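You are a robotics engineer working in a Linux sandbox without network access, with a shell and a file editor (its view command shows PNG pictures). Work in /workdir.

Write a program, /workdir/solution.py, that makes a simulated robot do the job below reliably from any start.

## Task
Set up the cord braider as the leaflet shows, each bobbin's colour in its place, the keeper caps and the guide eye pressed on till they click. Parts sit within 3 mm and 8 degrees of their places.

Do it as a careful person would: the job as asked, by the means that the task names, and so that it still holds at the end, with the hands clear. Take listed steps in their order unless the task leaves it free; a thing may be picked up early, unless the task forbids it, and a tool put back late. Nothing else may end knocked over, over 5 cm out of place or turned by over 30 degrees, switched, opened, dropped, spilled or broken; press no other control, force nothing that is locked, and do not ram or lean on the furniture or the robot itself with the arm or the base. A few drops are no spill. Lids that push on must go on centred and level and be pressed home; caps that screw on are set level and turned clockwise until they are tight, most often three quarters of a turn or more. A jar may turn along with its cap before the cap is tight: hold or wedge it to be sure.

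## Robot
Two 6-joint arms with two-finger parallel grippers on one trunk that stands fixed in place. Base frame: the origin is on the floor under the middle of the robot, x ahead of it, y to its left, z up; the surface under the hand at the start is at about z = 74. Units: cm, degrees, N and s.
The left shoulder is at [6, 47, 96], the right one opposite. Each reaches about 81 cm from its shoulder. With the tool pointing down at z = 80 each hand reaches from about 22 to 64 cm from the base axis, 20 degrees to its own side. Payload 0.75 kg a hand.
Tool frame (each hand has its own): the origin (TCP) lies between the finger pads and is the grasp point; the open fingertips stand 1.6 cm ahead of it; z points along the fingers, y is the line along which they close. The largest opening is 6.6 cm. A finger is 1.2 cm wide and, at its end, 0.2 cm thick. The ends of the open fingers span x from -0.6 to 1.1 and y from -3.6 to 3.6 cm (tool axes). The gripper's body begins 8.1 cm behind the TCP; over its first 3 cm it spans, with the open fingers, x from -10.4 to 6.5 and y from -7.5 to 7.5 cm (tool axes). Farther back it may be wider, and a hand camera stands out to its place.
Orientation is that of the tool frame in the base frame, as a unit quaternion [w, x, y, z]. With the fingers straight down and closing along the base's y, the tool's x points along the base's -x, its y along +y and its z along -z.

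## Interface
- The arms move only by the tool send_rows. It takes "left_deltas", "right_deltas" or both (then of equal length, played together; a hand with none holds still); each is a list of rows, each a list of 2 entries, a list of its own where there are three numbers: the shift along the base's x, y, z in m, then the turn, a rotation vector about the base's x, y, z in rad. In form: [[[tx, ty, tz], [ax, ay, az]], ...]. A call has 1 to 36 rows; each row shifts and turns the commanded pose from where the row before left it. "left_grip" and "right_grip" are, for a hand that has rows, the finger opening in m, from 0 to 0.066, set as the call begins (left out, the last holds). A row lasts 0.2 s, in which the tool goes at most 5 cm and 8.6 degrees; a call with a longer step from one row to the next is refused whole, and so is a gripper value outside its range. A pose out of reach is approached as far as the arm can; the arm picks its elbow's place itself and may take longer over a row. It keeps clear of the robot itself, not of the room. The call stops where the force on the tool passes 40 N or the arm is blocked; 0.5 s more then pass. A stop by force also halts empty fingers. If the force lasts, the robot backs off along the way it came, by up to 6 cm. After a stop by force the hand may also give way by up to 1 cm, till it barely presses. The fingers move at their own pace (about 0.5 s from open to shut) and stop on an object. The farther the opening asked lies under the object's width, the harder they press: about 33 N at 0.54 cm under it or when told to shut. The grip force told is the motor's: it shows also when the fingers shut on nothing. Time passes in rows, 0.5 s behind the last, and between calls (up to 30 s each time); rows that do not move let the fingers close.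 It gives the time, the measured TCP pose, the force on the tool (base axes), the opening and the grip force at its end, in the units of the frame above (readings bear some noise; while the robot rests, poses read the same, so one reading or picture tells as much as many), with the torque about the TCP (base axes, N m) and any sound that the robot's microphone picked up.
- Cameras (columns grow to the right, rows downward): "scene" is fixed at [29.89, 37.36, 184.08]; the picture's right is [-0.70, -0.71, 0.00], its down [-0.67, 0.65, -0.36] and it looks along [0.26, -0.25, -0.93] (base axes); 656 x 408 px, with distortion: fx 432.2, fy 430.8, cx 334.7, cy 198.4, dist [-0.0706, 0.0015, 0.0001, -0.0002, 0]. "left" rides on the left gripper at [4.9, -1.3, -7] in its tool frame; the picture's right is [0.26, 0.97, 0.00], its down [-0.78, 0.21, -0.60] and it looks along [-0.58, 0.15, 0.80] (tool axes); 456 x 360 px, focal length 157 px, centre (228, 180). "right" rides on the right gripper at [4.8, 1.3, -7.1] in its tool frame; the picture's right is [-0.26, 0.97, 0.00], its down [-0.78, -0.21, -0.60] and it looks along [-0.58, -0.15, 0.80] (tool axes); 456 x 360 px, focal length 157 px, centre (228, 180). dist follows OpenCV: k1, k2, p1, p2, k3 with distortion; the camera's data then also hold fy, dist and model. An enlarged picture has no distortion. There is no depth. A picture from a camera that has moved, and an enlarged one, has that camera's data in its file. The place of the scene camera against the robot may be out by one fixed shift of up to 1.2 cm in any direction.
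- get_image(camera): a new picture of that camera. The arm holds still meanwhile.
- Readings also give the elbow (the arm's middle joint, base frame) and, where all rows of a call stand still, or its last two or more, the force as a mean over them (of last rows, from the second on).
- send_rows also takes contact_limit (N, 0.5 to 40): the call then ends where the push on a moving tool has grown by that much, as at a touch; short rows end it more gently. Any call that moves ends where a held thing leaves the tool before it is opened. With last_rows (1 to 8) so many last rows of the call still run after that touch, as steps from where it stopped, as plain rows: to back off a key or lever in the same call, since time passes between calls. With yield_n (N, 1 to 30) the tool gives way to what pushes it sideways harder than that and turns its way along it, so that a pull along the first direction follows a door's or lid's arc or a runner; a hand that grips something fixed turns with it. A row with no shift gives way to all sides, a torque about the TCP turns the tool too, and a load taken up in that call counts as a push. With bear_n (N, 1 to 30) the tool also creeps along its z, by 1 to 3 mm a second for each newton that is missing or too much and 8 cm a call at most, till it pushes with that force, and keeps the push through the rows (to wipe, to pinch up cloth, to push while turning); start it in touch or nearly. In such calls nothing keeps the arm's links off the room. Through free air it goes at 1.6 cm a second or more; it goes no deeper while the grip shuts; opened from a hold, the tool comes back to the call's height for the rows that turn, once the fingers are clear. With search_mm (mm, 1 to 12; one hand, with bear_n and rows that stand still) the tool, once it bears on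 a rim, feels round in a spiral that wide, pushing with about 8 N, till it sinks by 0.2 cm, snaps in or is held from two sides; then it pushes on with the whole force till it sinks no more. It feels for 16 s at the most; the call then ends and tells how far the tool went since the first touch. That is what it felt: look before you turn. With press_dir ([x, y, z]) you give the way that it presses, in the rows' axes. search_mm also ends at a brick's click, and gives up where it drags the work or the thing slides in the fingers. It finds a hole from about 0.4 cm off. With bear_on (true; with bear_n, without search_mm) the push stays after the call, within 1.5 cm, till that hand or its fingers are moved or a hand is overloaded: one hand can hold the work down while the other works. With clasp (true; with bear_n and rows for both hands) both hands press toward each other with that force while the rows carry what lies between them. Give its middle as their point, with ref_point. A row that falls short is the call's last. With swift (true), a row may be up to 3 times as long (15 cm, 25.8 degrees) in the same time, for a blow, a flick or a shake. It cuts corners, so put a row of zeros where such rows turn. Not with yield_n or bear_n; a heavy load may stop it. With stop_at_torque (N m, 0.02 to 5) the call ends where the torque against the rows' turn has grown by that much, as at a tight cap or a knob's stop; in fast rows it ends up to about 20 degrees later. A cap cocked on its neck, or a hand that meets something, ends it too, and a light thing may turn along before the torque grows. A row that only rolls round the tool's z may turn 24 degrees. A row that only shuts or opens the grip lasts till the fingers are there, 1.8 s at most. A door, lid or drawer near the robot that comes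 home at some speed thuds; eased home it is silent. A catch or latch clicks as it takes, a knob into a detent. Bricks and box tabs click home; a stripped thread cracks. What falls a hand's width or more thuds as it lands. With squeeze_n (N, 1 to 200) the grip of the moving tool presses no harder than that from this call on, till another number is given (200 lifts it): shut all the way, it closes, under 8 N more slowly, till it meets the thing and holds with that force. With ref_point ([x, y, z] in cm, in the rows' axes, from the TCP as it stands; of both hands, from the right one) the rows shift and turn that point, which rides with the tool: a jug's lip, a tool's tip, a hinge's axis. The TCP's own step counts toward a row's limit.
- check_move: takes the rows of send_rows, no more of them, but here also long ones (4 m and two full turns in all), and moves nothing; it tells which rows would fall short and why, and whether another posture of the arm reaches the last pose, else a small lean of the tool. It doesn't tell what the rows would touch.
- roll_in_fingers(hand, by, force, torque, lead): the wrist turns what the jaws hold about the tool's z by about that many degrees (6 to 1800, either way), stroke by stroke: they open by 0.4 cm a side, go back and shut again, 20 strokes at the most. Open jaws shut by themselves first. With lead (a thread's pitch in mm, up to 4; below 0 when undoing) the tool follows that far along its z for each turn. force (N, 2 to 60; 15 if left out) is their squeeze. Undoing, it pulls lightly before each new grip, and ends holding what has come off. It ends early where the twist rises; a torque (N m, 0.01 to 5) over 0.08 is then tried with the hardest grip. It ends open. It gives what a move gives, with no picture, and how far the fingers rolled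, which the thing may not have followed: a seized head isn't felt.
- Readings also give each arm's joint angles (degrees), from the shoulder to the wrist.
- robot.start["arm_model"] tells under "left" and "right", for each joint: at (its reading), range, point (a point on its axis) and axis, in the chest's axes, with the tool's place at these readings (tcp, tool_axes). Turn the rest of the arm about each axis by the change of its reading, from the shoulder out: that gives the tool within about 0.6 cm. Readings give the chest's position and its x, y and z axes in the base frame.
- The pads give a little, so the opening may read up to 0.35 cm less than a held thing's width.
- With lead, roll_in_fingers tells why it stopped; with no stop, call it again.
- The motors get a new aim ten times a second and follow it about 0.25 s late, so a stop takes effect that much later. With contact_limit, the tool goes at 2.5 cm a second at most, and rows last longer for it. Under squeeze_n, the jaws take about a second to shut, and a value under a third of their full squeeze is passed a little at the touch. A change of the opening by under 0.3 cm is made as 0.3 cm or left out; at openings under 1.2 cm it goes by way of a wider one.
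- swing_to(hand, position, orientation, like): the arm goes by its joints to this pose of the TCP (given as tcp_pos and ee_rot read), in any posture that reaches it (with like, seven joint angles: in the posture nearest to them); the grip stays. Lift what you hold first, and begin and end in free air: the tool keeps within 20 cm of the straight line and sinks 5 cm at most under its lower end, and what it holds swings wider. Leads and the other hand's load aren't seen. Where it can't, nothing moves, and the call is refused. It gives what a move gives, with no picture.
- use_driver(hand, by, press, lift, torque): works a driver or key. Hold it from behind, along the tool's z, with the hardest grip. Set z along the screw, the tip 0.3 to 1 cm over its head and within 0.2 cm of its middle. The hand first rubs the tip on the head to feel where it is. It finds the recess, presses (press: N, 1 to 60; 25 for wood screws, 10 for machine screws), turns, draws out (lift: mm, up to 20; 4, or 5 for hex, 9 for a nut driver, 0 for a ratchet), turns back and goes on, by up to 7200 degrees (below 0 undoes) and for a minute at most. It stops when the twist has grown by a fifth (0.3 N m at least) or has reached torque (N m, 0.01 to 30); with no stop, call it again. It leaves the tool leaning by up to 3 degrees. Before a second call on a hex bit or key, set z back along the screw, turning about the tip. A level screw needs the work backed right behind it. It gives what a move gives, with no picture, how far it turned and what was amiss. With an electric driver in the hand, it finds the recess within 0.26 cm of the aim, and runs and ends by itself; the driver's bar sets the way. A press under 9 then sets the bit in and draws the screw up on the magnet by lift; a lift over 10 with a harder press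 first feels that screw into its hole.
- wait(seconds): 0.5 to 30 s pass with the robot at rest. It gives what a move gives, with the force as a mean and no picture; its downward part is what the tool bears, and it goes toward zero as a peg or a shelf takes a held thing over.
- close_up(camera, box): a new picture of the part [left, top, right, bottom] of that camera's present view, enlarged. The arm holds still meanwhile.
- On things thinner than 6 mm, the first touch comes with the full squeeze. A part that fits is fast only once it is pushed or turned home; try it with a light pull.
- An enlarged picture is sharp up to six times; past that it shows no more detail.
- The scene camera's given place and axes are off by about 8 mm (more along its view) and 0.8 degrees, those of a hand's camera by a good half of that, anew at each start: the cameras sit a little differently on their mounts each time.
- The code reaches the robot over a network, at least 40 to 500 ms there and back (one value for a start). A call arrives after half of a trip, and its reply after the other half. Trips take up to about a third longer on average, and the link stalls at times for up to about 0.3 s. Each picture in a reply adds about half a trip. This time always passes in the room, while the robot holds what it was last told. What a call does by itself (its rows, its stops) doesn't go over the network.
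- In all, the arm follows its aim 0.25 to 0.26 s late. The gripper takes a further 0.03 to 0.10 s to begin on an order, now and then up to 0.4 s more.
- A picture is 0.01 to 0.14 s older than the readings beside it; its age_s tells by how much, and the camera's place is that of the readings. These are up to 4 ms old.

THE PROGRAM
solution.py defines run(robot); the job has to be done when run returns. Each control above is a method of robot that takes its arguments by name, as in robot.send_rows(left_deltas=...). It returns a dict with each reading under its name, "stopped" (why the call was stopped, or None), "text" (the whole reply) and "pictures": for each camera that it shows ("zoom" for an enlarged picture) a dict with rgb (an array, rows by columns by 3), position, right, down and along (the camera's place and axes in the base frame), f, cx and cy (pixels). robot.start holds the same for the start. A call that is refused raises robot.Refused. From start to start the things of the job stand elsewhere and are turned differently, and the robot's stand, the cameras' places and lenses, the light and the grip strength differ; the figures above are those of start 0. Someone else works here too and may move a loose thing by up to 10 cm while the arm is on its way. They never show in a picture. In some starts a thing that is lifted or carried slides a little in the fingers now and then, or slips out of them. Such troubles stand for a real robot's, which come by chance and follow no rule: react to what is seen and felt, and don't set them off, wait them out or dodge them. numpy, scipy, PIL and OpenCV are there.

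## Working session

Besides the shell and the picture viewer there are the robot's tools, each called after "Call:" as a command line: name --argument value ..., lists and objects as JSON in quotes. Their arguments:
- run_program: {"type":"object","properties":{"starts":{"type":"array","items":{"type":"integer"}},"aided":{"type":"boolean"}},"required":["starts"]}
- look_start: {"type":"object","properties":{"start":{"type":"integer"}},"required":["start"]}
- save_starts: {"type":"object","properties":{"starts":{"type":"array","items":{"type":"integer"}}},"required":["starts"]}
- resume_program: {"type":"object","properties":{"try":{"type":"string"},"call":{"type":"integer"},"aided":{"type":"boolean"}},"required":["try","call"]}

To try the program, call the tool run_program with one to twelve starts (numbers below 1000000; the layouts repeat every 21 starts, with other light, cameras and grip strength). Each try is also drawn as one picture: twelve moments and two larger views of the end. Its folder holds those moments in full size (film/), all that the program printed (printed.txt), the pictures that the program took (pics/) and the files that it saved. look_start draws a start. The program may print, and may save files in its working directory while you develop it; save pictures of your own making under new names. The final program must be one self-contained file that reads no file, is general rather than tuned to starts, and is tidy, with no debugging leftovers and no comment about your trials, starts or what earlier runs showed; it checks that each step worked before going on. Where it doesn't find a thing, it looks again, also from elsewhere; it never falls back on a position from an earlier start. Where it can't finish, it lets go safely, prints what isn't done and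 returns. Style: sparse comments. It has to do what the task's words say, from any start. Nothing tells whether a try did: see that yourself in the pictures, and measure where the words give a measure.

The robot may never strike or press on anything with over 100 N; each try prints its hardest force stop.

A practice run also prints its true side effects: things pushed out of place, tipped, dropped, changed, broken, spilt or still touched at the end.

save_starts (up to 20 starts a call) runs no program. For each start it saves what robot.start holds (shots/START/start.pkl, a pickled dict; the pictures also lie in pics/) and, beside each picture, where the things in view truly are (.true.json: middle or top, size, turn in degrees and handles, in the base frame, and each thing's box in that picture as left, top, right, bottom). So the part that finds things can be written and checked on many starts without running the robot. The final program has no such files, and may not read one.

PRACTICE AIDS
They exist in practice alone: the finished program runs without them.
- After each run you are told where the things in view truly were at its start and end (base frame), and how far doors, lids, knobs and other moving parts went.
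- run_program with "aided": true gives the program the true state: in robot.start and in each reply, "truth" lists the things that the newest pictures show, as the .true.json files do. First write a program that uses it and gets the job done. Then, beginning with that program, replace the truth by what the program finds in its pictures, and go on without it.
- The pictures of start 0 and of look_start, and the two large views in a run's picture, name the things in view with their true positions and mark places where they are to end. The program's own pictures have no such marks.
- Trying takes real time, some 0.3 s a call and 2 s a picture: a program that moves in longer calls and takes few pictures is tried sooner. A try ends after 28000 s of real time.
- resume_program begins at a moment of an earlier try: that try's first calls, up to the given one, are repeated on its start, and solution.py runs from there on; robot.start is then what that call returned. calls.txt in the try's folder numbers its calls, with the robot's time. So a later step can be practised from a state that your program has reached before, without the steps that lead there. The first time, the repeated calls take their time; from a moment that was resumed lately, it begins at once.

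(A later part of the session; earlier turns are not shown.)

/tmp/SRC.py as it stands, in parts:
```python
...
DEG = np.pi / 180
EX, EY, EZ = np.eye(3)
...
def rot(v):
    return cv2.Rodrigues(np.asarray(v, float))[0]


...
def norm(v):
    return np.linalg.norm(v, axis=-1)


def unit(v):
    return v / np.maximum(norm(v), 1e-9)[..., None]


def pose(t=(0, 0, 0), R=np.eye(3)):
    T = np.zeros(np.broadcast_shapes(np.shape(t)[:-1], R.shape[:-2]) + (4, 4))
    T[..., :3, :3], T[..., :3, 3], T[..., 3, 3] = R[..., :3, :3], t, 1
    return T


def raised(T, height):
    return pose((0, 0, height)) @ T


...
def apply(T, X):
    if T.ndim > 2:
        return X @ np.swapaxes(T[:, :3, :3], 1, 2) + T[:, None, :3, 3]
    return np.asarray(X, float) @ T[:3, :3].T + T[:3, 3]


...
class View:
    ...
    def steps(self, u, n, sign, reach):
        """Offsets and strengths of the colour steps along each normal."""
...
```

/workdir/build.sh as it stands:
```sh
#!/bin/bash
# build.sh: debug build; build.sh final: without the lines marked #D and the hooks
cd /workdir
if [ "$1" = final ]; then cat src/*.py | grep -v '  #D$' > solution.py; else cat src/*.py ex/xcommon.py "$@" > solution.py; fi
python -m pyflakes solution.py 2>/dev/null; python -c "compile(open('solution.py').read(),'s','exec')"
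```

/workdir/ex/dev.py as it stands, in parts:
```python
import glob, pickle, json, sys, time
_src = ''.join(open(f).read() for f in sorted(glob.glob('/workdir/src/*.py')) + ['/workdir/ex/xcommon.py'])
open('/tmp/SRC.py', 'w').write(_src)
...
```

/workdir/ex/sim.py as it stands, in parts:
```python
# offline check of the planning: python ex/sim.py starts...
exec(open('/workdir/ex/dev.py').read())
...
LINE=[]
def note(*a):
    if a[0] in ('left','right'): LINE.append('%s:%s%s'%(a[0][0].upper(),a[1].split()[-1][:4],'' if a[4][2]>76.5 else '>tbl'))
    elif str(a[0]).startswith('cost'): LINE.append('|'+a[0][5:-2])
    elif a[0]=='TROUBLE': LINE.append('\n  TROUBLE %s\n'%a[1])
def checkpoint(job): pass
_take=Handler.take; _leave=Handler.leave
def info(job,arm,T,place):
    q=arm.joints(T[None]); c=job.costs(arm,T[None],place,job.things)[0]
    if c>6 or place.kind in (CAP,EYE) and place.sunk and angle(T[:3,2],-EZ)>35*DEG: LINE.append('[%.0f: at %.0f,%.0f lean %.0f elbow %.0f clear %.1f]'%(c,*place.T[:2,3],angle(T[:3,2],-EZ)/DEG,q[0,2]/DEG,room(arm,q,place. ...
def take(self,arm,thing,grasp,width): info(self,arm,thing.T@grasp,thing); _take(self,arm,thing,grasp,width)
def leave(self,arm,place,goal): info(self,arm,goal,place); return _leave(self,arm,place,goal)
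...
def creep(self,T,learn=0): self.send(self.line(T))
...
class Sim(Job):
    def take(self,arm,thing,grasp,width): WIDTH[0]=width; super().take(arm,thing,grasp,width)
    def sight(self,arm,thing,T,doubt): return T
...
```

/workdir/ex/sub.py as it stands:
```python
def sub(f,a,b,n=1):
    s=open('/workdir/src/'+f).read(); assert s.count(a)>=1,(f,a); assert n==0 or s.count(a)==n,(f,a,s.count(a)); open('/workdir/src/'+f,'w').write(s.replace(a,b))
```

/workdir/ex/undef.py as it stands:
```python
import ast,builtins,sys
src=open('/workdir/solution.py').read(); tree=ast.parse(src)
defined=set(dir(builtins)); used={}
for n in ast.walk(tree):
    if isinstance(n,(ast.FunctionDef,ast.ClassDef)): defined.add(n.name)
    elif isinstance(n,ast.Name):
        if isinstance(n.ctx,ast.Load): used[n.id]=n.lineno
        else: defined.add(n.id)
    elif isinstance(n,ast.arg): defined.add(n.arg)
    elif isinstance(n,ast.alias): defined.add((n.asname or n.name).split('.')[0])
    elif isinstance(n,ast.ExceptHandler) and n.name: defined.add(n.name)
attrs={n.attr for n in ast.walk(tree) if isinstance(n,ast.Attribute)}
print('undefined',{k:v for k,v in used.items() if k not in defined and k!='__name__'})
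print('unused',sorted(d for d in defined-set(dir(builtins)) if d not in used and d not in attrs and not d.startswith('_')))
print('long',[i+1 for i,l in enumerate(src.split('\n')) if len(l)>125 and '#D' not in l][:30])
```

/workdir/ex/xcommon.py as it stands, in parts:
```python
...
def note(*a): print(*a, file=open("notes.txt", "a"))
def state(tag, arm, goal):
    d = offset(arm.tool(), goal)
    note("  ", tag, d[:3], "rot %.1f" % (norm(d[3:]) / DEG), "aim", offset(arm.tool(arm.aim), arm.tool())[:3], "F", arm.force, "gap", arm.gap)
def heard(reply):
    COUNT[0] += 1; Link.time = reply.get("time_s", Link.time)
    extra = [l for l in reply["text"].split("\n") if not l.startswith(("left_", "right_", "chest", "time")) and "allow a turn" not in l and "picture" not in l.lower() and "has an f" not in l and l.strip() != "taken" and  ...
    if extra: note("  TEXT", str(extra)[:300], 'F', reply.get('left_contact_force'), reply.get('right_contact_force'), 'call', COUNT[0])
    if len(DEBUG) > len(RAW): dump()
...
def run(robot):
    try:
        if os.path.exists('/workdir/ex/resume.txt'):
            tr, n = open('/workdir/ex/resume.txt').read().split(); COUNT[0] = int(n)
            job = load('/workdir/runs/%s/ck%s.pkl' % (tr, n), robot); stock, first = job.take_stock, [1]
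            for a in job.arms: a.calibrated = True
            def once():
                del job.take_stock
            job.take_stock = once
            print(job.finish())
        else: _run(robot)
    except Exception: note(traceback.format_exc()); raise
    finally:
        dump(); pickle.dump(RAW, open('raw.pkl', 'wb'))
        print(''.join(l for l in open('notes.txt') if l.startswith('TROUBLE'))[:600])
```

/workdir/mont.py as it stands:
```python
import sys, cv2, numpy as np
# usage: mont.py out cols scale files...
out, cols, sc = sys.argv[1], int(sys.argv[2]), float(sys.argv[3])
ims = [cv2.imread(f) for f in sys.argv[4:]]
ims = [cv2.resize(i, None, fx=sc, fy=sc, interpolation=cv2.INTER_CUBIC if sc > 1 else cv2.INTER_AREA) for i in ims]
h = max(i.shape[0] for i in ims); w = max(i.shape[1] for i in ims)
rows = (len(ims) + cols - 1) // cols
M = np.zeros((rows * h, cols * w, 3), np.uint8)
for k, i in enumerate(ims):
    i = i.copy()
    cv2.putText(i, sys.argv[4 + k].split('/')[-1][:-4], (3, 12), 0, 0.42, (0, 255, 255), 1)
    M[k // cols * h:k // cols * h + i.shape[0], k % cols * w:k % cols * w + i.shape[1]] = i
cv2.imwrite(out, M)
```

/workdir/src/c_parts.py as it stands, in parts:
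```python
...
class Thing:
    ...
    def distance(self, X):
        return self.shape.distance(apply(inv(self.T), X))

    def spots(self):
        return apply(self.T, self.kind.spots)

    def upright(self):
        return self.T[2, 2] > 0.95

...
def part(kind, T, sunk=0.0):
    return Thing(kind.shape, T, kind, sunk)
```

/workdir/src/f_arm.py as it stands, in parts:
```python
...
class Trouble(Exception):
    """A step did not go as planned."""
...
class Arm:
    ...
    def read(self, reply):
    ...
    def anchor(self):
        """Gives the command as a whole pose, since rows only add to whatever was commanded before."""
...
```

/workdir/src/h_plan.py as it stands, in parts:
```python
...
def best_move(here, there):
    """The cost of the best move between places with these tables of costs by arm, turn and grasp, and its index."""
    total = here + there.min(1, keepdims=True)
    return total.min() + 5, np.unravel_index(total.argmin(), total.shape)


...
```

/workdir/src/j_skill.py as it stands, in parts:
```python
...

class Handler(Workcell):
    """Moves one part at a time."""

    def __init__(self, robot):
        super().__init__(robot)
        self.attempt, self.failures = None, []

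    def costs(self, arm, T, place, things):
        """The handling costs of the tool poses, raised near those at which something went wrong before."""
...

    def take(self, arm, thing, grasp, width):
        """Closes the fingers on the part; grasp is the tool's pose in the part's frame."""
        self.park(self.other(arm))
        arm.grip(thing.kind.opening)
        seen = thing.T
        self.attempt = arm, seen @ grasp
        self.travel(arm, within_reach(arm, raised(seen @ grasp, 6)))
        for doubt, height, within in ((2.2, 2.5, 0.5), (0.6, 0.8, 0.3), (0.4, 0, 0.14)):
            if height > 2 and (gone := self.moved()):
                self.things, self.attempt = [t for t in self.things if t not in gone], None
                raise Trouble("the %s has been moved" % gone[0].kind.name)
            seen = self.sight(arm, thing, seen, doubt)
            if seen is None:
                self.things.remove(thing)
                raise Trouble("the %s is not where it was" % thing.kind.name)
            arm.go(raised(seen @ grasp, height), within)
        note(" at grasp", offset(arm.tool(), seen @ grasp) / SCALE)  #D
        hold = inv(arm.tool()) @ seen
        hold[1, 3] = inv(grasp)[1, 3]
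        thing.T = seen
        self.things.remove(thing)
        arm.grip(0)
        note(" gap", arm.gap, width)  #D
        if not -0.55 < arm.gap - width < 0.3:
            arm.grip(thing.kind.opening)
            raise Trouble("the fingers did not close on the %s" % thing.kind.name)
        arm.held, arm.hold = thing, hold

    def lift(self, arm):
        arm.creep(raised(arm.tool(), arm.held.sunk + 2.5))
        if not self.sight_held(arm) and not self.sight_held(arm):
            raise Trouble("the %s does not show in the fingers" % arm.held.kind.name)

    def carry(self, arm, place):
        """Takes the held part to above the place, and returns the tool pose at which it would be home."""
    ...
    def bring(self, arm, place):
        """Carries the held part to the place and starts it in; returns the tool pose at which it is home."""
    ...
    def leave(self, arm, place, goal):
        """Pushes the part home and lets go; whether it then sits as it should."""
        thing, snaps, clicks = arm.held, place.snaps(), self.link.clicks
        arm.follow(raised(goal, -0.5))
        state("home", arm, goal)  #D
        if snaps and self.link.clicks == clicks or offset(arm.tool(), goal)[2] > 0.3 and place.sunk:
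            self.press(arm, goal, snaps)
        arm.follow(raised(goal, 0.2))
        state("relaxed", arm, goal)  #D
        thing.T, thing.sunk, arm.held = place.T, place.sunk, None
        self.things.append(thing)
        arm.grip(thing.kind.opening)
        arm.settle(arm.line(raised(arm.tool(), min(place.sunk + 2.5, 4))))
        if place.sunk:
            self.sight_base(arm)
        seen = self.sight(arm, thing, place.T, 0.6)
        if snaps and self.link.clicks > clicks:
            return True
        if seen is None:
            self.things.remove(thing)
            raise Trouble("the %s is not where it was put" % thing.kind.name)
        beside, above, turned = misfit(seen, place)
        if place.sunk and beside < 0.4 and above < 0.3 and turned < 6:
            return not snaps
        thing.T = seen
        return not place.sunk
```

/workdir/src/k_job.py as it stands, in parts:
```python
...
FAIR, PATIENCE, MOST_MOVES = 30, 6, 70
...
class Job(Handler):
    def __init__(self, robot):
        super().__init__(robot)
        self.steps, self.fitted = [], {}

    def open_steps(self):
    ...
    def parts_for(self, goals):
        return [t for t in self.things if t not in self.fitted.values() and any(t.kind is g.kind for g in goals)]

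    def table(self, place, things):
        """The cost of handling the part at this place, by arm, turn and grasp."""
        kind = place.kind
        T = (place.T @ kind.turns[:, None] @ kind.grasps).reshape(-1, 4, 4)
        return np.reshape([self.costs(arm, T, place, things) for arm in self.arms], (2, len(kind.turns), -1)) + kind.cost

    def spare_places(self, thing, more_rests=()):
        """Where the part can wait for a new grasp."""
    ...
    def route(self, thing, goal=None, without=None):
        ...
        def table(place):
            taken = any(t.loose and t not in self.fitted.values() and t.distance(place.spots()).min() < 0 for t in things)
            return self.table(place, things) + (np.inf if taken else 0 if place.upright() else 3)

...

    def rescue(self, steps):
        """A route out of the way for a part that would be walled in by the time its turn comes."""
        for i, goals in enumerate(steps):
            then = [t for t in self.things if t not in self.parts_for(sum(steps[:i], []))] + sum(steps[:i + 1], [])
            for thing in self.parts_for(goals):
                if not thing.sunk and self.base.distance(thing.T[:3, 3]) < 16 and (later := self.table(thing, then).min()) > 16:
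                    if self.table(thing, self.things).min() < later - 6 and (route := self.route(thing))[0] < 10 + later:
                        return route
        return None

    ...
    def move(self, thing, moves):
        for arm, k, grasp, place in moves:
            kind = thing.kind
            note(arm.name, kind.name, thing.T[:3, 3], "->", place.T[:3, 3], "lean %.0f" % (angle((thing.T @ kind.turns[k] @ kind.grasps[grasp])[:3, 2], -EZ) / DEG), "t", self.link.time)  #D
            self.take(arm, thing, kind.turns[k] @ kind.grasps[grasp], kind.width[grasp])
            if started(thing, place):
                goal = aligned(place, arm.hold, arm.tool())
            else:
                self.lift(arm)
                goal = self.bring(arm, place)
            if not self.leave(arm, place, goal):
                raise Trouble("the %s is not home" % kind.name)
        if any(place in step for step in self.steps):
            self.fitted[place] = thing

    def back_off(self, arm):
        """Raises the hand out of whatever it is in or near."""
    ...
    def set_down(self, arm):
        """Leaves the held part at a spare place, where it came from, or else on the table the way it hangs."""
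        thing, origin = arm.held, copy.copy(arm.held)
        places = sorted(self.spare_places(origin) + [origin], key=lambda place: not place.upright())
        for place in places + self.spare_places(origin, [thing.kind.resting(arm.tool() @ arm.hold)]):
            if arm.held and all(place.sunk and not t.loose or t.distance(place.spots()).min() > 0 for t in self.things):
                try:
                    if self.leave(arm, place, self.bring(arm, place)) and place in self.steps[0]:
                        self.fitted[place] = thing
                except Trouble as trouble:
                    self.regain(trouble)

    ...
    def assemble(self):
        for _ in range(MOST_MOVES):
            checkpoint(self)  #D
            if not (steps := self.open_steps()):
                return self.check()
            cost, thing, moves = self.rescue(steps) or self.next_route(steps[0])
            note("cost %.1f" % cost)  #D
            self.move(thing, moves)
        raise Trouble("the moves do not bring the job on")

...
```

```bash
cd /workdir && python - <<'E'
exec(open('ex/sub.py').read())
sub('j_skill.py','''class Handler(Workcell):''','''def behind(thing, kind, way):
    """The place from which the foot of an upright part of that kind can push the thing along the way."""
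    points = apply(thing.T, thing.kind.points)
    foot = np.r_[thing.spots().mean(0)[:2], points[:, 2].min() + 0.35]
    back = next(d for d in itertools.count(0, 0.1) if kind.shape.distance(points - foot + d * way).min() > 0.05 and d > 1)
    return part(kind, pose(foot - (back + 0.6) * way))


class Handler(Workcell):''')
open('src/j_skill.py','a').close()
s=open('src/j_skill.py').read().rstrip('\n')+'''

    def shove(self, arm, thing, target):
        """Pushes the thing toward the target, in short strokes, with the foot of the held part."""
        for _ in range(10):
            self.carry(arm, behind(thing, arm.held.kind, unit(target - thing.T[:3, 3])))
            thing.T = self.refind(arm, thing, thing.T, 1.5)
            way = (target - thing.T[:3, 3]) * [1, 1, 0]
            note(" shove", thing.T[:3, 3], way)  #D
            if norm(way) < 1.5:
                break
            goal = self.bring(arm, behind(thing, arm.held.kind, unit(way)))
            arm.creep(pose(2.6 * unit(way)) @ goal)
            state("pushed", arm, goal)  #D
            thing.T = pose(1.8 * unit(way)) @ thing.T
            arm.creep(raised(pose(2 * unit(way)) @ goal, 2.5))


'''
open('src/j_skill.py','w').write(s)
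sub('j_skill.py','''            seen = self.sight(arm, thing, seen, doubt)
            if seen is None:
                self.things.remove(thing)
                raise Trouble("the %s is not where it was" % thing.kind.name)
''','''            seen = self.refind(arm, thing, seen, doubt)
''')
sub('j_skill.py','''    def take(self''','''    def refind(self, arm, thing, T, doubt):
        seen = self.sight(arm, thing, T, doubt)
        if seen is None:
            self.things.remove(thing)
            raise Trouble("the %s is not where it was" % thing.kind.name)
        return seen

    def take(self''')
sub('j_skill.py','''        seen = self.sight(arm, thing, place.T, 0.6)
        if snaps and self.link.clicks > clicks:
            return True
        if seen is None:
            self.things.remove(thing)
            raise Trouble("the %s is not where it was put" % thing.kind.name)
''','''        if snaps and self.link.clicks > clicks:
            return True
        seen = self.refind(arm, thing, place.T, 0.6)
''')
sub('k_job.py','''        self.steps, self.fitted = [], {}
''','''        self.steps, self.fitted, self.bound_for = [], {}, []
''')
sub('k_job.py','''    def table(self, place, things):''','''    def vacant(self, place, things):
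        """Whether none of the things is in the way of a part at this place."""
        return all(t.distance(place.spots()).min() > 0 for t in things
                   if not place.sunk or t.loose and t not in self.fitted.values())

    def table(self, place, things):''')
sub('k_job.py','''            taken = any(t.loose and t not in self.fitted.values() and t.distance(place.spots()).min() < 0 for t in things)
            return self.table(place, things) + (np.inf if taken else 0 if place.upright() else 3)''',
'''            return self.table(place, things) + (np.inf if not self.vacant(place, things) else 0 if place.upright() else 3)''')
sub('k_job.py','''    def rescue(self, steps):''','''    def rake(self, thing):
        """Frees a part that no hand can get at with a carrier or a bobbin; whether a way was found to do so."""
        things = [t for t in self.things if t is not thing]
        for length, azimuth in itertools.product((5, 8, 11, 14), range(0, 360, 20)):
            way = rot(azimuth * DEG * EZ)[:, 0]
            track = [part(thing.kind, pose((0, 0, 0.2) + d * way) @ thing.T) for d in range(1, length + 1)]
            if all(self.vacant(place, things) for place in track) and self.table(track[-1], things).min() < 12:
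                for tool in self.parts_for(self.steps[0]) + self.parts_for(self.steps[1]):
                    start = behind(thing, tool.kind, way)
                    if tool is not thing and self.vacant(start, things):
                        cost, (arm, k, grasp) = best_move(self.table(tool, self.things), self.table(start, things))
                        if cost < FAIR:
                            arm, self.bound_for = self.arms[arm], []
                            note("rake", arm.name, tool.kind.name, cost, length, azimuth)  #D
                            self.take(arm, tool, k, grasp)
                            self.lift(arm)
                            self.shove(arm, thing, track[-1].T[:3, 3])
                            self.set_down(arm)
                            return True
        return False

    def rescue(self, steps):''')
sub('k_job.py','''            cost, thing, moves = self.rescue(steps)''','''            fixed = [t for t in self.things if not t.loose or t in self.fitted.values()]
            if any(self.table(t, fixed).min() > FAIR and self.rake(t) for t in self.near_base(sum(steps, []))):
                continue
            cost, thing, moves = self.rescue(steps)''')
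sub('k_job.py','''            for thing in self.parts_for(goals):
                if not thing.sunk and self.base.distance(thing.T[:3, 3]) < 16 and (later := self.table(thing, then).min()) > 16:
                    if self''','''            for thing in self.near_base(goals):
                if (later := self.table(thing, then).min()) > 16:
                    if self''')
sub('k_job.py','''    def vacant(''','''    def near_base(self, goals):
        return [t for t in self.parts_for(goals) if not t.sunk and self.base.distance(t.T[:3, 3]) < 16]

    def vacant(''')
sub('k_job.py','''        for arm, k, grasp, place in moves:
            kind = thing.kind
''','''        self.bound_for = [moves[-1][-1]]
        for arm, k, grasp, place in moves:
            kind = thing.kind
''')
sub('k_job.py','self.take(arm, thing, kind.turns[k] @ kind.grasps[grasp], kind.width[grasp])','self.take(arm, thing, k, grasp)')
sub('j_skill.py','''    def take(self, arm, thing, grasp, width):
        """Closes the fingers on the part; grasp is the tool's pose in the part's frame."""
''','''    def take(self, arm, thing, k, grip):
        """Closes the fingers on the part, with that one of its grips in the k-th of its turns."""
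        grasp, width = thing.kind.turns[k] @ thing.kind.grasps[grip], thing.kind.width[grip]
''')
sub('k_job.py','''        if any(place in step for step in self.steps):
            self.fitted[place] = thing

''','''        self.enlist(thing, place)

    def enlist(self, thing, place):
        if any(place in step for step in self.steps):
            self.fitted[place] = thing

''')
sub('k_job.py','''        """Leaves the held part at a spare place, where it came from, or else on the table the way it hangs."""''',
'''        """Leaves the held part where it was to go, at a spare place, where it came from, or else the way it hangs."""''')
sub('k_job.py','''places = sorted(self.spare_places(origin) + [origin], key=lambda place: not place.upright())''',
'''places = self.bound_for + sorted(self.spare_places(origin) + [origin], key=lambda place: not place.upright())''')
sub('k_job.py','''all(place.sunk and not t.loose or t.distance(place.spots()).min() > 0 for t in self.things):''','''self.vacant(place, self.things):''')
sub('k_job.py',''' and place in self.steps[0]:
                        self.fitted[place] = thing''',''':
                        self.enlist(thing, place)''')
s=open('ex/sim.py').read()
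s=s.replace("def take(self,arm,thing,grasp,width): info(self,arm,thing.T@grasp,thing); _take(self,arm,thing,grasp,width)","def take(self,arm,thing,k,g): info(self,arm,thing.T@thing.kind.turns[k]@thing.kind.grasps[g],thing); _take(self,arm,thing,k,g)")
s=s.replace("def take(self,arm,thing,grasp,width): WIDTH[0]=width; super().take(arm,thing,grasp,width)","def take(self,arm,thing,k,g): WIDTH[0]=thing.kind.width[g]; super().take(arm,thing,k,g)")
s=s.replace("    elif a[0]=='TROUBLE'","    elif a[0] in ('rake',' shove'): LINE.append(str(a))\n    elif a[0]=='TROUBLE'")
open('ex/sim.py','w').write(s)
s=open('ex/xcommon.py').read()
s=s.replace("            for a in job.arms: a.calibrated = True\n","""            job.bound_for = []
            for a in job.arms:
                a.calibrated = True
                if not hasattr(a, 'command'): a.command = a.q; a.posture = robot.start[a.name + '_joint angles']; a.anchor()
""")
s=s.replace('and l.strip() != "taken"','and not l.startswith("stops so") and l.strip() != "taken"')
open('ex/xcommon.py','w').write(s)
E
(python ex/sim.py 7 9 > /tmp/s1.txt 2>&1 &) ; python ex/sim.py 3 12; sleep 10; cat /tmp/s1.txt
```

```text
3 [49.7  1.7]  166s OK ('rake', 'left', 'carrier', np.float64(18.49383332653897), 8, 80) [10: at 64,17 lean 52 elbow 46 clear 0.8] (' shove', array([61.6 ,  2.  , 73.95]), array([1.39, 7.88, 0.  ])) (' shove', array([61.91,  3.77, 73.95]), array([1.08, 6.11, 0.  ])) (' shove', array([62.23,  5.55, 73.95]), array([0.76, 4.33, 0.  ])) (' shove', array([62.54,  7.32, 73.95]), array([0.45, 2.56, 0.  ])) (' shove', array([62.85,  9.09, 73.95]), array([0.14, 0.79, 0.  ])) [6: at 54,6 lean 52 elbow 53 clear 1.6] |32 L:cap>tbl [17: at 63,9 lean 32 elbow 44 clear 0.1] |16 L:carr [10: at 69,25 lean 24 elbow 40 clear 0.7] |11 L:carr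 |5 L:carr |9 R:bobb |8 R:bobb |7 L:bobb |5 R:bobb |14 R:cap [7: at 45,6 lean 36 elbow 63 clear 1.5] |9 R:cap |8 L:cap |6 R:cap |10 L:arch |9 L:eye |11 R:cran
12 [49.1 21.8]  192s OK |7 L:carr |5 L:carr |5 L:carr |5 L:carr |7 L:bobb |10 L:bobb |5 L:bobb |5 L:bobb |12 R:cap>tbl L:cap |12 R:cap>tbl L:cap |9 L:cap |6 L:cap |5 L:arch |11 R:eye>tbl L:eye |14 R:cran
7 [49.7 11.3]  234s OK |31 L:bobb>tbl [7: at 66,3 lean 52 elbow 44 clear 0.9] |12 L:eye>tbl [6: at 62,9 lean 28 elbow 40 clear 0.7] |6 L:carr |5 L:carr |5 L:carr |5 L:carr |10 R:bobb>tbl L:bobb |12 R:bobb>tbl L:bobb |6 L:bobb |5 L:bobb |12 R:cap>tbl L:cap |14 R:cap>tbl L:cap |11 R:cap |6 L:cap |6 L:arch |6 L:eye |11 R:cran
```

```bash
cd /workdir && cat /tmp/s1.txt | tail -1; python - <<'E'
exec(open('ex/sub.py').read())
sub('k_job.py','(5, 8, 11, 14), range(0, 360, 20)','(7, 10, 13, 16), range(0, 360, 20)')
sub('k_job.py','self.table(track[-1], things).min() < 12','self.table(track[-3], things).min() < 12')
E
./build.sh && python ex/undef.py
```

```text
7 [49.7 11.3]  234s OK |31 L:bobb>tbl [7: at 66,3 lean 52 elbow 44 clear 0.9] |12 L:eye>tbl [6: at 62,9 lean 28 elbow 40 clear 0.7] |6 L:carr |5 L:carr |5 L:carr |5 L:carr |10 R:bobb>tbl L:bobb |12 R:bobb>tbl L:bobb |6 L:bobb |5 L:bobb |12 R:cap>tbl L:cap |14 R:cap>tbl L:cap |11 R:cap |6 L:cap |6 L:arch |6 L:eye |11 R:cran
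undefined {}
unused ['persistent_id', 'persistent_load', 'stock']
long [419, 433, 1634, 1900, 1903, 1904, 1909, 1913, 1915, 1919, 1920, 1923]
```

Call:
run_program --starts '[66,84,96,93,98,64]'

```text
start 66: the program ran to its end; ended at 1350 s after 631 calls; force stops 0; side effects: none; picture: runs/023_start66/film.png
truly, at the start (base frame, cm): bobbin carrier middle [64.2, 16.6, 78.7], turned -153.0 degrees; red cord bobbin middle [22.1, -24.9, 76.6], turned 52.0 degrees; bobbin carrier middle [29.2, 40.8, 78.7], turned 100.0 degrees; gold cord bobbin middle [67.9, -38.6, 76.6], turned -144.0 degrees; bobbin carrier middle [68.6, 25.4, 78.7], turned -52.0 degrees; red cord bobbin middle [39.7, -46.5, 76.6], turned -3.0 degrees; bobbin carrier middle [46.2, 18.3, 78.7], turned -89.0 degrees; blue cord bobbin middle [27.4, -14.3, 76.6], turned 130.0 degrees; guide arch middle [58.5, 31.8, 81.4], turned -92.0 degrees; hand crank middle [55.2, -35.2, 78.5], turned -97.0 degrees; keeper cap middle [61.6, 2.0, 74.7], turned 94.0 degrees; keeper cap middle [45.6, -20.3, 74.7], turned 22.0 degrees; keeper cap middle [44.1, -25.4, 74.7], turned -4.0 degrees; keeper cap middle [65.0, -10.9, 74.7], turned 46.0 degrees; ceramic guide eye middle [32.2, -1.9, 74.9], turned -27.0 degrees; carrier holder middle [45.2, 29.0, 75.1], turned -90.0 degrees
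truly, at the end (base frame, cm): bobbin carrier middle [44.5, 6.4, 81.8], turned -161.0 degrees; red cord bobbin middle [44.6, 6.4, 82.8], turned -58.0 degrees; bobbin carrier middle [53.3, -2.4, 81.8], turned -81.0 degrees; gold cord bobbin middle [44.4, -2.4, 82.8], turned -143.0 degrees; bobbin carrier middle [44.5, -2.4, 81.8], turned -44.0 degrees; red cord bobbin middle [53.3, -2.4, 82.8], turned -34.0 degrees; bobbin carrier middle [53.3, 6.4, 81.8], turned -82.0 degrees; blue cord bobbin middle [53.3, 6.4, 82.8], turned -179.0 degrees; guide arch middle [48.9, 2.0, 85.5], turned -90.0 degrees; hand crank middle [46.5, -14.4, 80.4], turned -180.0 degrees; keeper cap middle [53.3, 6.4, 86.2], turned 69.0 degrees; keeper cap middle [53.3, -2.4, 86.2], turned -9.0 degrees; keeper cap middle [44.5, -2.4, 86.2], turned 45.0 degrees; keeper cap middle [44.5, 6.4, 86.2], turned 85.0 degrees; ceramic guide eye middle [48.9, 2.0, 92.4], turned 23.0 degrees
The braider is set up.
TROUBLE the carrier cannot be brought to its place as it is held t 426.8
TROUBLE the carrier cannot be brought to its place as it is held t 426.8
TROUBLE the carrier cannot be brought to its place as it is held t 426.8
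TROUBLE the carrier is not where it was t 455.1

start 84: the program ran to its end; ended at 1857 s after 758 calls; force stops 1, the hardest at 40 N; side effects: none; picture: runs/023_start84/film.png
truly, at the start (base frame, cm): bobbin carrier middle [35.1, 13.9, 78.7], turned -79.0 degrees; red cord bobbin middle [49.1, -26.9, 76.6], turned 27.0 degrees; bobbin carrier middle [36.2, 28.6, 75.2], turned 150.0 degrees; gold cord bobbin middle [53.5, -36.1, 76.6], turned 138.0 degrees; bobbin carrier middle [63.7, 27.2, 78.7], turned 129.0 degrees; red cord bobbin middle [35.4, -31.9, 76.6], turned 72.0 degrees; bobbin carrier middle [56.3, 30.8, 78.7], turned -125.0 degrees; blue cord bobbin middle [54.9, -8.4, 76.6], turned -37.0 degrees; guide arch middle [65.6, 48.3, 81.4], turned -105.0 degrees; hand crank middle [65.7, -17.1, 78.5], turned -92.0 degrees; keeper cap middle [38.9, -17.5, 74.7], turned -159.0 degrees; keeper cap middle [59.0, -26.9, 74.7], turned 148.0 degrees; keeper cap middle [45.0, -16.9, 74.7], turned -137.0 degrees; keeper cap middle [34.6, -15.3, 74.7], turned -28.0 degrees; ceramic guide eye middle [52.4, -17.6, 74.9], turned 32.0 degrees; carrier holder middle [38.6, 42.1, 75.1], turned -78.0 degrees
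truly, at the end (base frame, cm): bobbin carrier middle [49.5, 21.4, 81.8], turned 19.0 degrees; red cord bobbin middle [58.3, 12.6, 82.8], turned 136.0 degrees; bobbin carrier middle [58.3, 12.6, 81.8], turned -3.0 degrees; gold cord bobbin middle [49.5, 12.7, 82.8], turned -143.0 degrees; red cord bobbin middle [49.6, 21.4, 82.8], turned 63.0 degrees; bobbin carrier middle [49.5, 12.6, 81.8], turned -65.0 degrees; blue cord bobbin middle [58.3, 21.5, 82.8], turned 84.0 degrees; guide arch middle [53.9, 17.0, 85.5], turned 90.0 degrees; hand crank middle [51.5, 0.6, 80.4], turned -180.0 degrees; keeper cap middle [58.3, 12.6, 86.2], turned -139.0 degrees; keeper cap middle [49.5, 12.6, 86.2], turned -175.0 degrees; keeper cap middle [49.5, 21.4, 86.2], turned -97.0 degrees; keeper cap middle [58.3, 21.4, 86.2], turned 1.0 degrees; ceramic guide eye middle [53.9, 17.0, 92.4], turned 51.0 degrees; carrier holder middle [38.6, 42.1, 75.1], turned -78.0 degrees
The braider is set up.
TROUBLE stopped in row 6 (left hand): the force on the tool passed its limit at 40 N (the readings are from after the stop); the commanded pose is now the measured one t 253.8
TROUBLE no straight way for the left hand t 269.8

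start 96: the program ran to its end; ended at 1814 s after 834 calls; force stops 0; side effects: none; picture: runs/023_start96/film.png
truly, at the start (base frame, cm): bobbin carrier middle [30.5, 26.2, 78.7], turned -84.0 degrees; red cord bobbin middle [38.9, -3.4, 76.6], turned 21.0 degrees; bobbin carrier middle [47.7, 34.6, 78.7], turned 103.0 degrees; gold cord bobbin middle [60.4, 14.8, 76.6], turned -62.0 degrees; bobbin carrier middle [55.8, 53.5, 77.4], turned 161.0 degrees; red cord bobbin middle [34.1, 3.6, 76.6], turned 124.0 degrees; bobbin carrier middle [33.6, 36.9, 78.7], turned -52.0 degrees; blue cord bobbin middle [62.2, 5.1, 76.6], turned 177.0 degrees; guide arch middle [62.0, 44.2, 81.4], turned -76.0 degrees; hand crank middle [58.1, -12.3, 78.5], turned -105.0 degrees; keeper cap middle [53.2, -26.1, 74.7], turned -48.0 degrees; keeper cap middle [49.0, -2.5, 74.7], turned -62.0 degrees; keeper cap middle [41.9, -17.7, 74.7], turned -44.0 degrees; keeper cap middle [22.6, -6.0, 74.7], turned 7.0 degrees; ceramic guide eye middle [44.7, -16.8, 74.9], turned -127.0 degrees; carrier holder middle [45.7, 51.4, 75.1], turned -88.0 degrees
truly, at the end (base frame, cm): red cord bobbin middle [44.5, 26.4, 82.8], turned 9.0 degrees; gold cord bobbin middle [44.4, 17.7, 82.8], turned -123.0 degrees; bobbin carrier middle [44.5, 26.4, 81.8], turned -110.0 degrees; red cord bobbin middle [53.2, 17.7, 82.8], turned -155.0 degrees; blue cord bobbin middle [53.3, 26.5, 82.8], turned 137.0 degrees; guide arch middle [48.9, 22.0, 85.5], turned -90.0 degrees; hand crank middle [38.8, 0.8, 75.3], turned 88.0 degrees; keeper cap middle [44.5, 17.6, 86.2], turned 1.0 degrees; keeper cap middle [53.3, 26.4, 86.2], turned -2.0 degrees; keeper cap middle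 [44.5, 26.4, 86.2], turned 24.0 degrees; keeper cap middle [53.3, 17.6, 86.2], turned 167.0 degrees; ceramic guide eye middle [48.9, 22.0, 92.4], turned -79.0 degrees; carrier holder middle [45.5, 51.4, 75.1], turned -87.0 degrees
Stopped: the crank is not where it was. Not done: crank.
TROUBLE the carrier cannot be brought to its place as it is held t 285.2
TROUBLE the carrier cannot be brought to its place as it is held t 289.1
TROUBLE the carrier cannot be brought to its place as it is held t 292.9
TROUBLE the carrier cannot be brought to its place as it is held t 292.9
TROUBLE the carrier cannot be brought to its place as it is held t 292.9
TROUBLE the carrier cannot be brought to its place as it is held t 292.9
TROUBLE the carrier is not where it was t 396.7
TROUBLE the crank is not where it was t 1663.8
TROUBLE the crank is not where it was t 1690.6
TROUBLE the crank is

start 93: the program ran to its end; ended at 1592 s after 714 calls; force stops 0; side effects: none; picture: runs/023_start93/film.png
truly, at the start (base frame, cm): bobbin carrier middle [25.9, 46.0, 78.7], turned 70.0 degrees; red cord bobbin middle [40.4, -39.5, 76.6], turned -92.0 degrees; bobbin carrier middle [26.8, 21.1, 78.7], turned -159.0 degrees; gold cord bobbin middle [60.5, 14.4, 76.6], turned -48.0 degrees; bobbin carrier middle [47.5, 50.3, 75.2], turned -11.0 degrees; red cord bobbin middle [31.8, 5.5, 76.6], turned 97.0 degrees; bobbin carrier middle [34.4, 15.9, 78.7], turned -49.0 degrees; blue cord bobbin middle [33.4, -8.3, 76.6], turned 13.0 degrees; guide arch middle [58.5, 36.1, 81.4], turned -104.0 degrees; hand crank middle [58.1, -20.0, 78.5], turned -103.0 degrees; keeper cap middle [38.5, -34.0, 74.7], turned 117.0 degrees; keeper cap middle [61.0, -32.7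, 74.7], turned -121.0 degrees; keeper cap middle [30.6, -17.1, 74.7], turned 32.0 degrees; keeper cap middle [47.6, -36.0, 74.7], turned -108.0 degrees; ceramic guide eye middle [52.4, -2.6, 75.9], turned 62.0 degrees; carrier holder middle [43.5, 37.6, 75.1], turned -94.0 degrees
truly, at the end (base frame, cm): bobbin carrier middle [44.5, 16.4, 81.8], turned 41.0 degrees; red cord bobbin middle [44.4, 16.3, 82.8], turned 1.0 degrees; bobbin carrier middle [44.5, 7.6, 81.8], turned 171.0 degrees; gold cord bobbin middle [44.5, 7.7, 82.8], turned -99.0 degrees; bobbin carrier middle [53.3, 7.6, 81.8], turned -25.0 degrees; red cord bobbin middle [53.3, 7.6, 82.8], turned 68.0 degrees; bobbin carrier middle [53.3, 16.4, 81.8], turned -88.0 degrees; blue cord bobbin middle [53.2, 16.5, 82.8], turned 84.0 degrees; guide arch middle [48.9, 12.0, 85.5], turned 90.0 degrees; hand crank middle [46.5, -4.4, 80.4], turned 180.0 degrees; keeper cap middle [53.3, 7.6, 86.2], turned -103.0 degrees; keeper cap middle [44.5, 7.6, 86.2], turned -111.0 degrees; keeper cap middle [53.3, 16.4, 86.2], turned 82.0 degrees; keeper cap middle [44.5, 16.4, 86.2], turned -39.0 degrees; ceramic guide eye middle [48.9, 12.0, 92.4], turned 169.0 degrees; carrier holder middle [43.5, 37.6, 75.1], turned -94.0 degrees
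The braider is set up.
TROUBLE the red bobbin is not where it was t 564.7

start 98: the program ran to its end; ended at 1176 s after 583 calls; force stops 0; side effects: none; picture: runs/023_start98/film.png
truly, at the start (base frame, cm): bobbin carrier middle [34.2, 30.0, 78.7], turned -134.0 degrees; red cord bobbin middle [64.5, -4.7, 76.6], turned 94.0 degrees; bobbin carrier middle [65.3, 8.6, 78.7], turned -23.0 degrees; gold cord bobbin middle [69.1, -32.8, 76.6], turned 152.0 degrees; bobbin carrier middle [35.6, 12.6, 78.7], turned 122.0 degrees; red cord bobbin middle [38.8, -27.7, 76.6], turned -35.0 degrees; bobbin carrier middle [28.4, 42.4, 78.7], turned -45.0 degrees; blue cord bobbin middle [46.6, -48.1, 76.6], turned 7.0 degrees; guide arch middle [58.9, 29.6, 81.4], turned -73.0 degrees; hand crank middle [54.7, -28.2, 78.5], turned -78.0 degrees; keeper cap middle [50.1, -43.2, 74.7], turned 177.0 degrees; keeper cap middle [47.2, -54.3, 74.7], turned -32.0 degrees; keeper cap middle [36.8, -17.0, 74.7], turned 46.0 degrees; keeper cap middle [64.2, -16.0, 74.7], turned 54.0 degrees; ceramic guide eye middle [43.5, -13.1, 75.9], turned -7.0 degrees; carrier holder middle [45.2, 29.0, 75.1], turned -90.0 degrees
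truly, at the end (base frame, cm): bobbin carrier middle [44.5, -2.4, 81.8], turned -102.0 degrees; red cord bobbin middle [44.5, 6.5, 82.8], turned 54.0 degrees; bobbin carrier middle [53.3, -2.4, 81.8], turned -75.0 degrees; gold cord bobbin middle [44.5, -2.4, 82.8], turned -177.0 degrees; bobbin carrier middle [53.3, 6.5, 81.8], turned 152.0 degrees; red cord bobbin middle [53.3, -2.4, 82.8], turned -74.0 degrees; bobbin carrier middle [44.5, 6.4, 81.8], turned 165.0 degrees; blue cord bobbin middle [53.3, 6.5, 82.8], turned -38.0 degrees; guide arch middle [49.0, 2.1, 85.5], turned -90.0 degrees; hand crank middle [46.5, -14.4, 80.4], turned -180.0 degrees; keeper cap middle [53.3, -2.4, 86.2], turned -178.0 degrees; keeper cap middle [44.5, -2.4, 86.2], turned 59.0 degrees; keeper cap middle [44.5, 6.4, 86.2], turned 7.0 degrees; keeper cap middle [53.3, 6.5, 86.2], turned 124.0 degrees; ceramic guide eye middle [49.1, 2.1, 92.4], turned 24.0 degrees
The braider is set up.
TROUBLE the keeper cap has been moved t 559.6

start 64: the program ran to its end; ended at 1271 s after 579 calls; force stops 0; side effects: none; picture: runs/023_start64/film.png
truly, at the start (base frame, cm): bobbin carrier middle [28.1, 22.8, 78.7], turned 159.0 degrees; red cord bobbin middle [38.2, -11.1, 76.6], turned 151.0 degrees; bobbin carrier middle [43.0, 7.2, 78.7], turned -18.0 degrees; gold cord bobbin middle [35.2, 2.7, 76.6], turned -8.0 degrees; bobbin carrier middle [55.3, 23.0, 78.7], turned 68.0 degrees; red cord bobbin middle [46.0, -20.2, 76.6], turned 108.0 degrees; bobbin carrier middle [37.8, 35.1, 78.7], turned 128.0 degrees; blue cord bobbin middle [44.6, -38.2, 76.6], turned -21.0 degrees; guide arch middle [66.6, 32.1, 81.4], turned -74.0 degrees; hand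 crank middle [58.4, -26.8, 78.5], turned -69.0 degrees; keeper cap middle [58.9, -47.8, 74.7], turned 47.0 degrees; keeper cap middle [28.5, -25.5, 74.7], turned 55.0 degrees; keeper cap middle [39.2, -31.9, 74.7], turned -165.0 degrees; keeper cap middle [66.0, -23.1, 74.7], turned -91.0 degrees; ceramic guide eye middle [64.5, -10.0, 74.9], turned -73.0 degrees; crank holder middle [58.0, -25.8, 75.8], turned -69.0 degrees
truly, at the end (base frame, cm): bobbin carrier middle [49.4, 11.4, 81.8], turned -161.0 degrees; red cord bobbin middle [49.5, 11.4, 82.8], turned 141.0 degrees; bobbin carrier middle [58.3, 11.4, 81.8], turned -48.0 degrees; gold cord bobbin middle [49.5, 2.6, 82.8], turned -20.0 degrees; bobbin carrier middle [58.3, 2.6, 81.8], turned 80.0 degrees; red cord bobbin middle [58.3, 2.7, 82.8], turned 18.0 degrees; bobbin carrier middle [49.5, 2.6, 81.8], turned 149.0 degrees; blue cord bobbin middle [58.3, 11.4, 82.8], turned 139.0 degrees; guide arch middle [53.9, 7.0, 85.5], turned -90.0 degrees; hand crank middle [58.4, -26.8, 78.5], turned -69.0 degrees; keeper cap middle [58.3, 2.6, 86.2], turned 174.0 degrees; keeper cap middle [49.4, 11.4, 86.2], turned -145.0 degrees; keeper cap middle [58.3, 11.4, 86.2], turned -97.0 degrees; keeper cap middle [49.5, 2.6, 86.2], turned -52.0 degrees; ceramic guide eye middle [72.4, -5.1, 75.0], turned -83.0 degrees
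Stopped: no hand can bring the guide eye to its place. Not done: guide eye, crank.
TROUBLE the guide eye is not where it was t 1231.2
TROUBLE no hand can bring the guide eye to its place t 1243.0
TROUBLE no hand can bring the guide eye to its place t 1254.6
TROUBLE no hand can bring the guide eye to its place t 1259.9
TROUBLE no hand can bring the guide eye to its place t 1265.1
TROUBLE no hand can bring the guide eye to its place t 1270.4
```

```bash
cd /workdir/runs; grep -v "^    go" 023_start96/notes.txt | sed -n '/right crank/,$p' | cut -c1-150 | head -70
```

```text
right crank [ 58.68 -11.6   75.92] -> [48.98  4.11 77.95] lean 20 t 1593.2
 sight #111 0.84 387 own 0.66 [ 0.07  0.16  0.21 -0.13  0.16  0.36]
 sight #112 0.79 348 own 0.60 [-0.07 -0.02 -0.08  0.15 -0.02 -0.18]
 sight #113 0.73 353 own 0.53 [ 0.06  0.01  0.1   0.18 -0.05 -0.1 ]
 at grasp [ 0.05 -0.   -0.15  0.06 -0.25 -0.25]
 gap 1.81 1.9
 held #114 0.67 159 [-0.04  0.05 -0.03 -0.09 -0.67 -0.22] gap 1.81
 base 0.96 351 [ 0.08 -0.05 -0.04 -0.28  0.07 -0.04]
 held #115 0.68 158 [-0.08 -0.15 -0.24  1.65 -2.09  0.73] gap 1.81
 base 0.95 309 [-0.   -0.01 -0.02 -0.15  0.16  0.01]
 held #116 0.72 157 [-0.    0.01 -0.03 -0.16 -0.22 -0.02] gap 1.81
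   creep [-0.11  0.09  4.33] rot 0.4 aim [-0.07  0.02 -1.18] F [-4.05 -6.92 -1.05] gap 1.81
   creep [-0.04  0.2   3.62] rot 0.6 aim [ 0.08 -0.53 -1.82] F [-1.61 -2.5   0.38] gap 1.81
   creep [-0.24  0.14  2.7 ] rot 0.5 aim [ 0.29 -0.63 -1.66] F [-6.1  -8.6   0.04] gap 1.81
   creep [0.06 0.01 2.66] rot 0.2 aim [ 0.37 -0.39 -0.28] F [-2.2  -2.29 -1.92] gap 1.78
   enter [0.24 0.18 1.66] rot 0.8 aim [-0.01 -0.61 -1.17] F [5.13 9.39 2.68] gap 1.78
   enter [-0.33 -0.36  1.21] rot 1.3 aim [ 0.04 -0.57 -1.49] F [-2.57 -4.23 -0.03] gap 1.78
   home [-0.23 -0.23  0.08] rot 0.5 aim [-0.09 -0.75 -2.06] F [-0.1   0.65  3.26] gap 1.78
   relaxed [-0.33 -0.41  0.04] rot 1.2 aim [ 0.03 -0.54 -1.31] F [-3.69 -5.3   0.24] gap 1.78
 base 0.96 414 [ 0.04  0.08  0.02 -0.01 -0.09  0.07]
 sight #117 0.19 361 own 0.00 [-0.33 -0.21 -0.03 -0.32  0.26  0.72]
TROUBLE the crank is not where it was t 1663.8
LOOK 9 missing [] tipped [] t 1672.9
CK 758
cost 15.3
right crank [ 57.88 -14.1   75.98] -> [48.98  4.11 77.95] lean 28 t 1672.9
 sight #118 0.22 378 own 0.00 [-1.12 -1.33  0.22  0.54 -0.21  0.98]
TROUBLE the crank is not where it was t 1690.6
LOOK 10 missing [] tipped [] t 1699.2
CK 775
cost 16.2
right crank [ 57.89 -14.1   75.97] -> [48.98  4.11 77.95] lean 28 t 1699.2
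 sight #119 0.31 300 own 0.00 [ 1.97  0.75  1.76  2.21 -2.86 -1.37]
TROUBLE the crank is not where it was t 1718.9
LOOK 11 missing [] tipped [] t 1728.6
CK 793
cost 21.3
right crank [ 57.88 -14.11  75.98] -> [48.98  4.11 77.95] lean 28 t 1728.6
 sight #120 0.26 373 own 0.00 [-0.75 -1.8  -0.31 -0.76  2.46  0.43]
TROUBLE the crank is not where it was t 1747.1
LOOK 12 missing [] tipped [] t 1755.6
CK 810
cost 22.2
right crank [ 57.88 -14.1   75.98] -> [48.98  4.11 77.95] lean 28 t 1755.6
 sight #121 0.25 361 own 0.00 [ 2.37  1.27  0.29 -0.87 -1.19 -0.53]
TROUBLE the crank is not where it was t 1776.0
LOOK 13 missing [] tipped [] t 1785.8
CK 828
cost 21.9
right crank [ 57.88 -14.1   75.98] -> [48.98  4.11 77.95] lean 48 t 1785.8
 sight #122 0.32 168 own 0.00 [-2.4  -0.63  0.23  0.43  1.11 -0.12]
TROUBLE the crank is not where it was t 1806.0
```

```bash
cd /workdir/runs && grep -v "^    go" 023_start66/notes.txt | sed -n '/^rake/,/carrier is not where/p' | grep -v creep | cut -c1-150 | awk 'NR<22 || /shove|TROUBLE|pushed/ || NR>75' | head -70
```

```text
rake left carrier 10.415521409868633 10 80
 sight #0 0.83 352 own 0.67 [ 0.24 -0.02  0.2  -0.49  0.09 -0.07]
 sight #1 0.81 348 own 0.73 [-0.    0.02  0.01 -0.4  -0.09 -0.04]
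 sight #2 0.75 364 own 0.78 [ 0.    0.   -0.02  0.42  0.11 -0.01]
 at grasp [ 0.03  0.02  0.05 -0.16 -0.08 -0.14]
 gap 0.66 0.8
 held #3 0.79 279 [ 0.09  0.01 -0.06  0.01  0.14  0.09] gap 0.66
 sight #4 0.89 152 own 0.75 [ 0.22 -0.05 -0.04  0.27 -0.23  0.19]
 shove [61.89  1.5  73.93] [1.52 9.9  0.  ]
 held #5 0.78 275 [ 0.04 -0.05  0.2   0.62  0.32 -0.6 ] gap 0.66
   enter [-0.06 -0.06 -0.29] rot 0.3 aim [ 0.13  0.34 -1.18] F [-7.31  7.2   1.54] gap 0.66
   pushed [ 0.23  2.3  -0.03] rot 0.4 aim [0.43 0.47 0.58] F [ 7.92 -7.66 -4.57] gap 0.66
 sight #6 0.88 193 own 1.00 [ 0.18  0.14  0.08 -0.38 -0.43 -0.14]
 shove [62.34  3.42 74.01] [1.07 7.98 0.  ]
 held #7 0.81 277 [ 0.01 -0.   -0.01  0.03  0.27 -0.03] gap 0.66
   enter [ 0.02  0.01 -0.31] rot 0.1 aim [-0.04  0.17 -1.06] F [-6.32  6.17  1.12] gap 0.66
   pushed [ 0.29  2.38 -0.1 ] rot 0.3 aim [0.23 0.35 0.62] F [ 6.44 -7.17 -4.48] gap 0.66
 sight #8 0.94 192 own 1.00 [ 0.41  0.11 -0.03  0.01  0.62  0.07]
 shove [62.99  5.31 73.98] [0.42 6.09 0.  ]
 held #9 0.83 275 [ 0.01 -0.   -0.02  0.07  0.16 -0.08] gap 0.66
   enter [-0.03  0.06 -0.4 ] rot 0.3 aim [ 0.01  0.44 -1.19] F [-2.88  2.43  2.32] gap 0.66
   pushed [ 0.22  2.66 -0.35] rot 0.2 aim [0.22 0.12 0.86] F [ 7.27 -6.93 -4.43] gap 0.66
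 shove [63.81  7.35 74.  ] [-0.4   4.05  0.  ]
   pushed [-0.37  2.42 -0.24] rot 0.5 aim [0.31 0.41 0.73] F [ 6.28 -6.75 -4.73] gap 0.66
 shove [63.9   9.24 74.05] [-0.5   2.16  0.  ]
   pushed [-0.42  2.38  0.05] rot 0.2 aim [0.1 0.4 0.5] F [ 7.04 -6.52 -4.57] gap 0.66
 shove [63.89 10.99 74.06] [-0.48  0.41  0.  ]
 base 0.96 619 [ 0.01  0.02 -0.    0.12  0.05  0.  ]
 sight #29 0.82 313 own 0.88 [-0.02  0.01 -0.05 -0.03  0.52 -0.01]
CK 187
cost 10.1
left carrier [29.14 40.24 73.98] -> [53.28 -2.91 77.  ] lean 32 t 394.7
 sight #30 0.90 369 own 0.62 [ 0.26 -0.03  0.32  0.04  0.16 -0.01]
 sight #31 0.87 356 own 0.52 [ 0.05  0.03 -0.06  0.03 -0.06  0.  ]
 sight #32 0.90 356 own 0.66 [-0.    0.02 -0.    0.1  -0.01 -0.01]
 at grasp [ 0.03  0.09 -0.03  0.05 -0.02  0.12]
 gap 0.66 0.8
 held #33 0.63 148 [-0.16 -0.07  0.44  0.76 10.2  -0.3 ] gap 0.66
TROUBLE the carrier cannot be brought to its place as it is held t 426.8
TROUBLE the carrier cannot be brought to its place as it is held t 426.8
TROUBLE the carrier cannot be brought to its place as it is held t 426.8
 held #34 0.61 78 [ -1.12  -0.15  -0.34   0.07 -11.    -0.39] gap 0.66
 held #35 0.61 141 [ 0.52  0.09  1.86  2.01  9.82 -1.21] gap 0.66
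 held #36 0.63 148 [-0.08  0.02  0.23  0.26  0.19 -0.1 ] gap 0.66
   enter [-0.1  -0.31  0.13] rot 1.1 aim [-0.27  0.32 -0.86] F [-2.66 -1.04 23.26] gap 0.66
   home [-0.11 -0.31 -0.04] rot 1.0 aim [-0.26  0.32 -0.89] F [-2.   -0.59 23.18] gap 0.66
   relaxed [-0.18 -0.29 -0.03] rot 1.1 aim [-0.18  0.29 -0.21] F [ 0.73 -0.88  6.27] gap 0.66
 sight #37 0.19 361 own 0.04 [ 0.14 -0.28 -0.19  0.05 -0.5  -0.04]
TROUBLE the carrier is not where it was t 455.1
```

```bash
cd /workdir && python mont.py pics/m.png 4 0.6 runs/023_start96/dbg11{3,4,5,6,7,8}.jpg runs/023_start66/dbg03{2,3,4,5,6,7}.jpg
```

```text
(no output)
```

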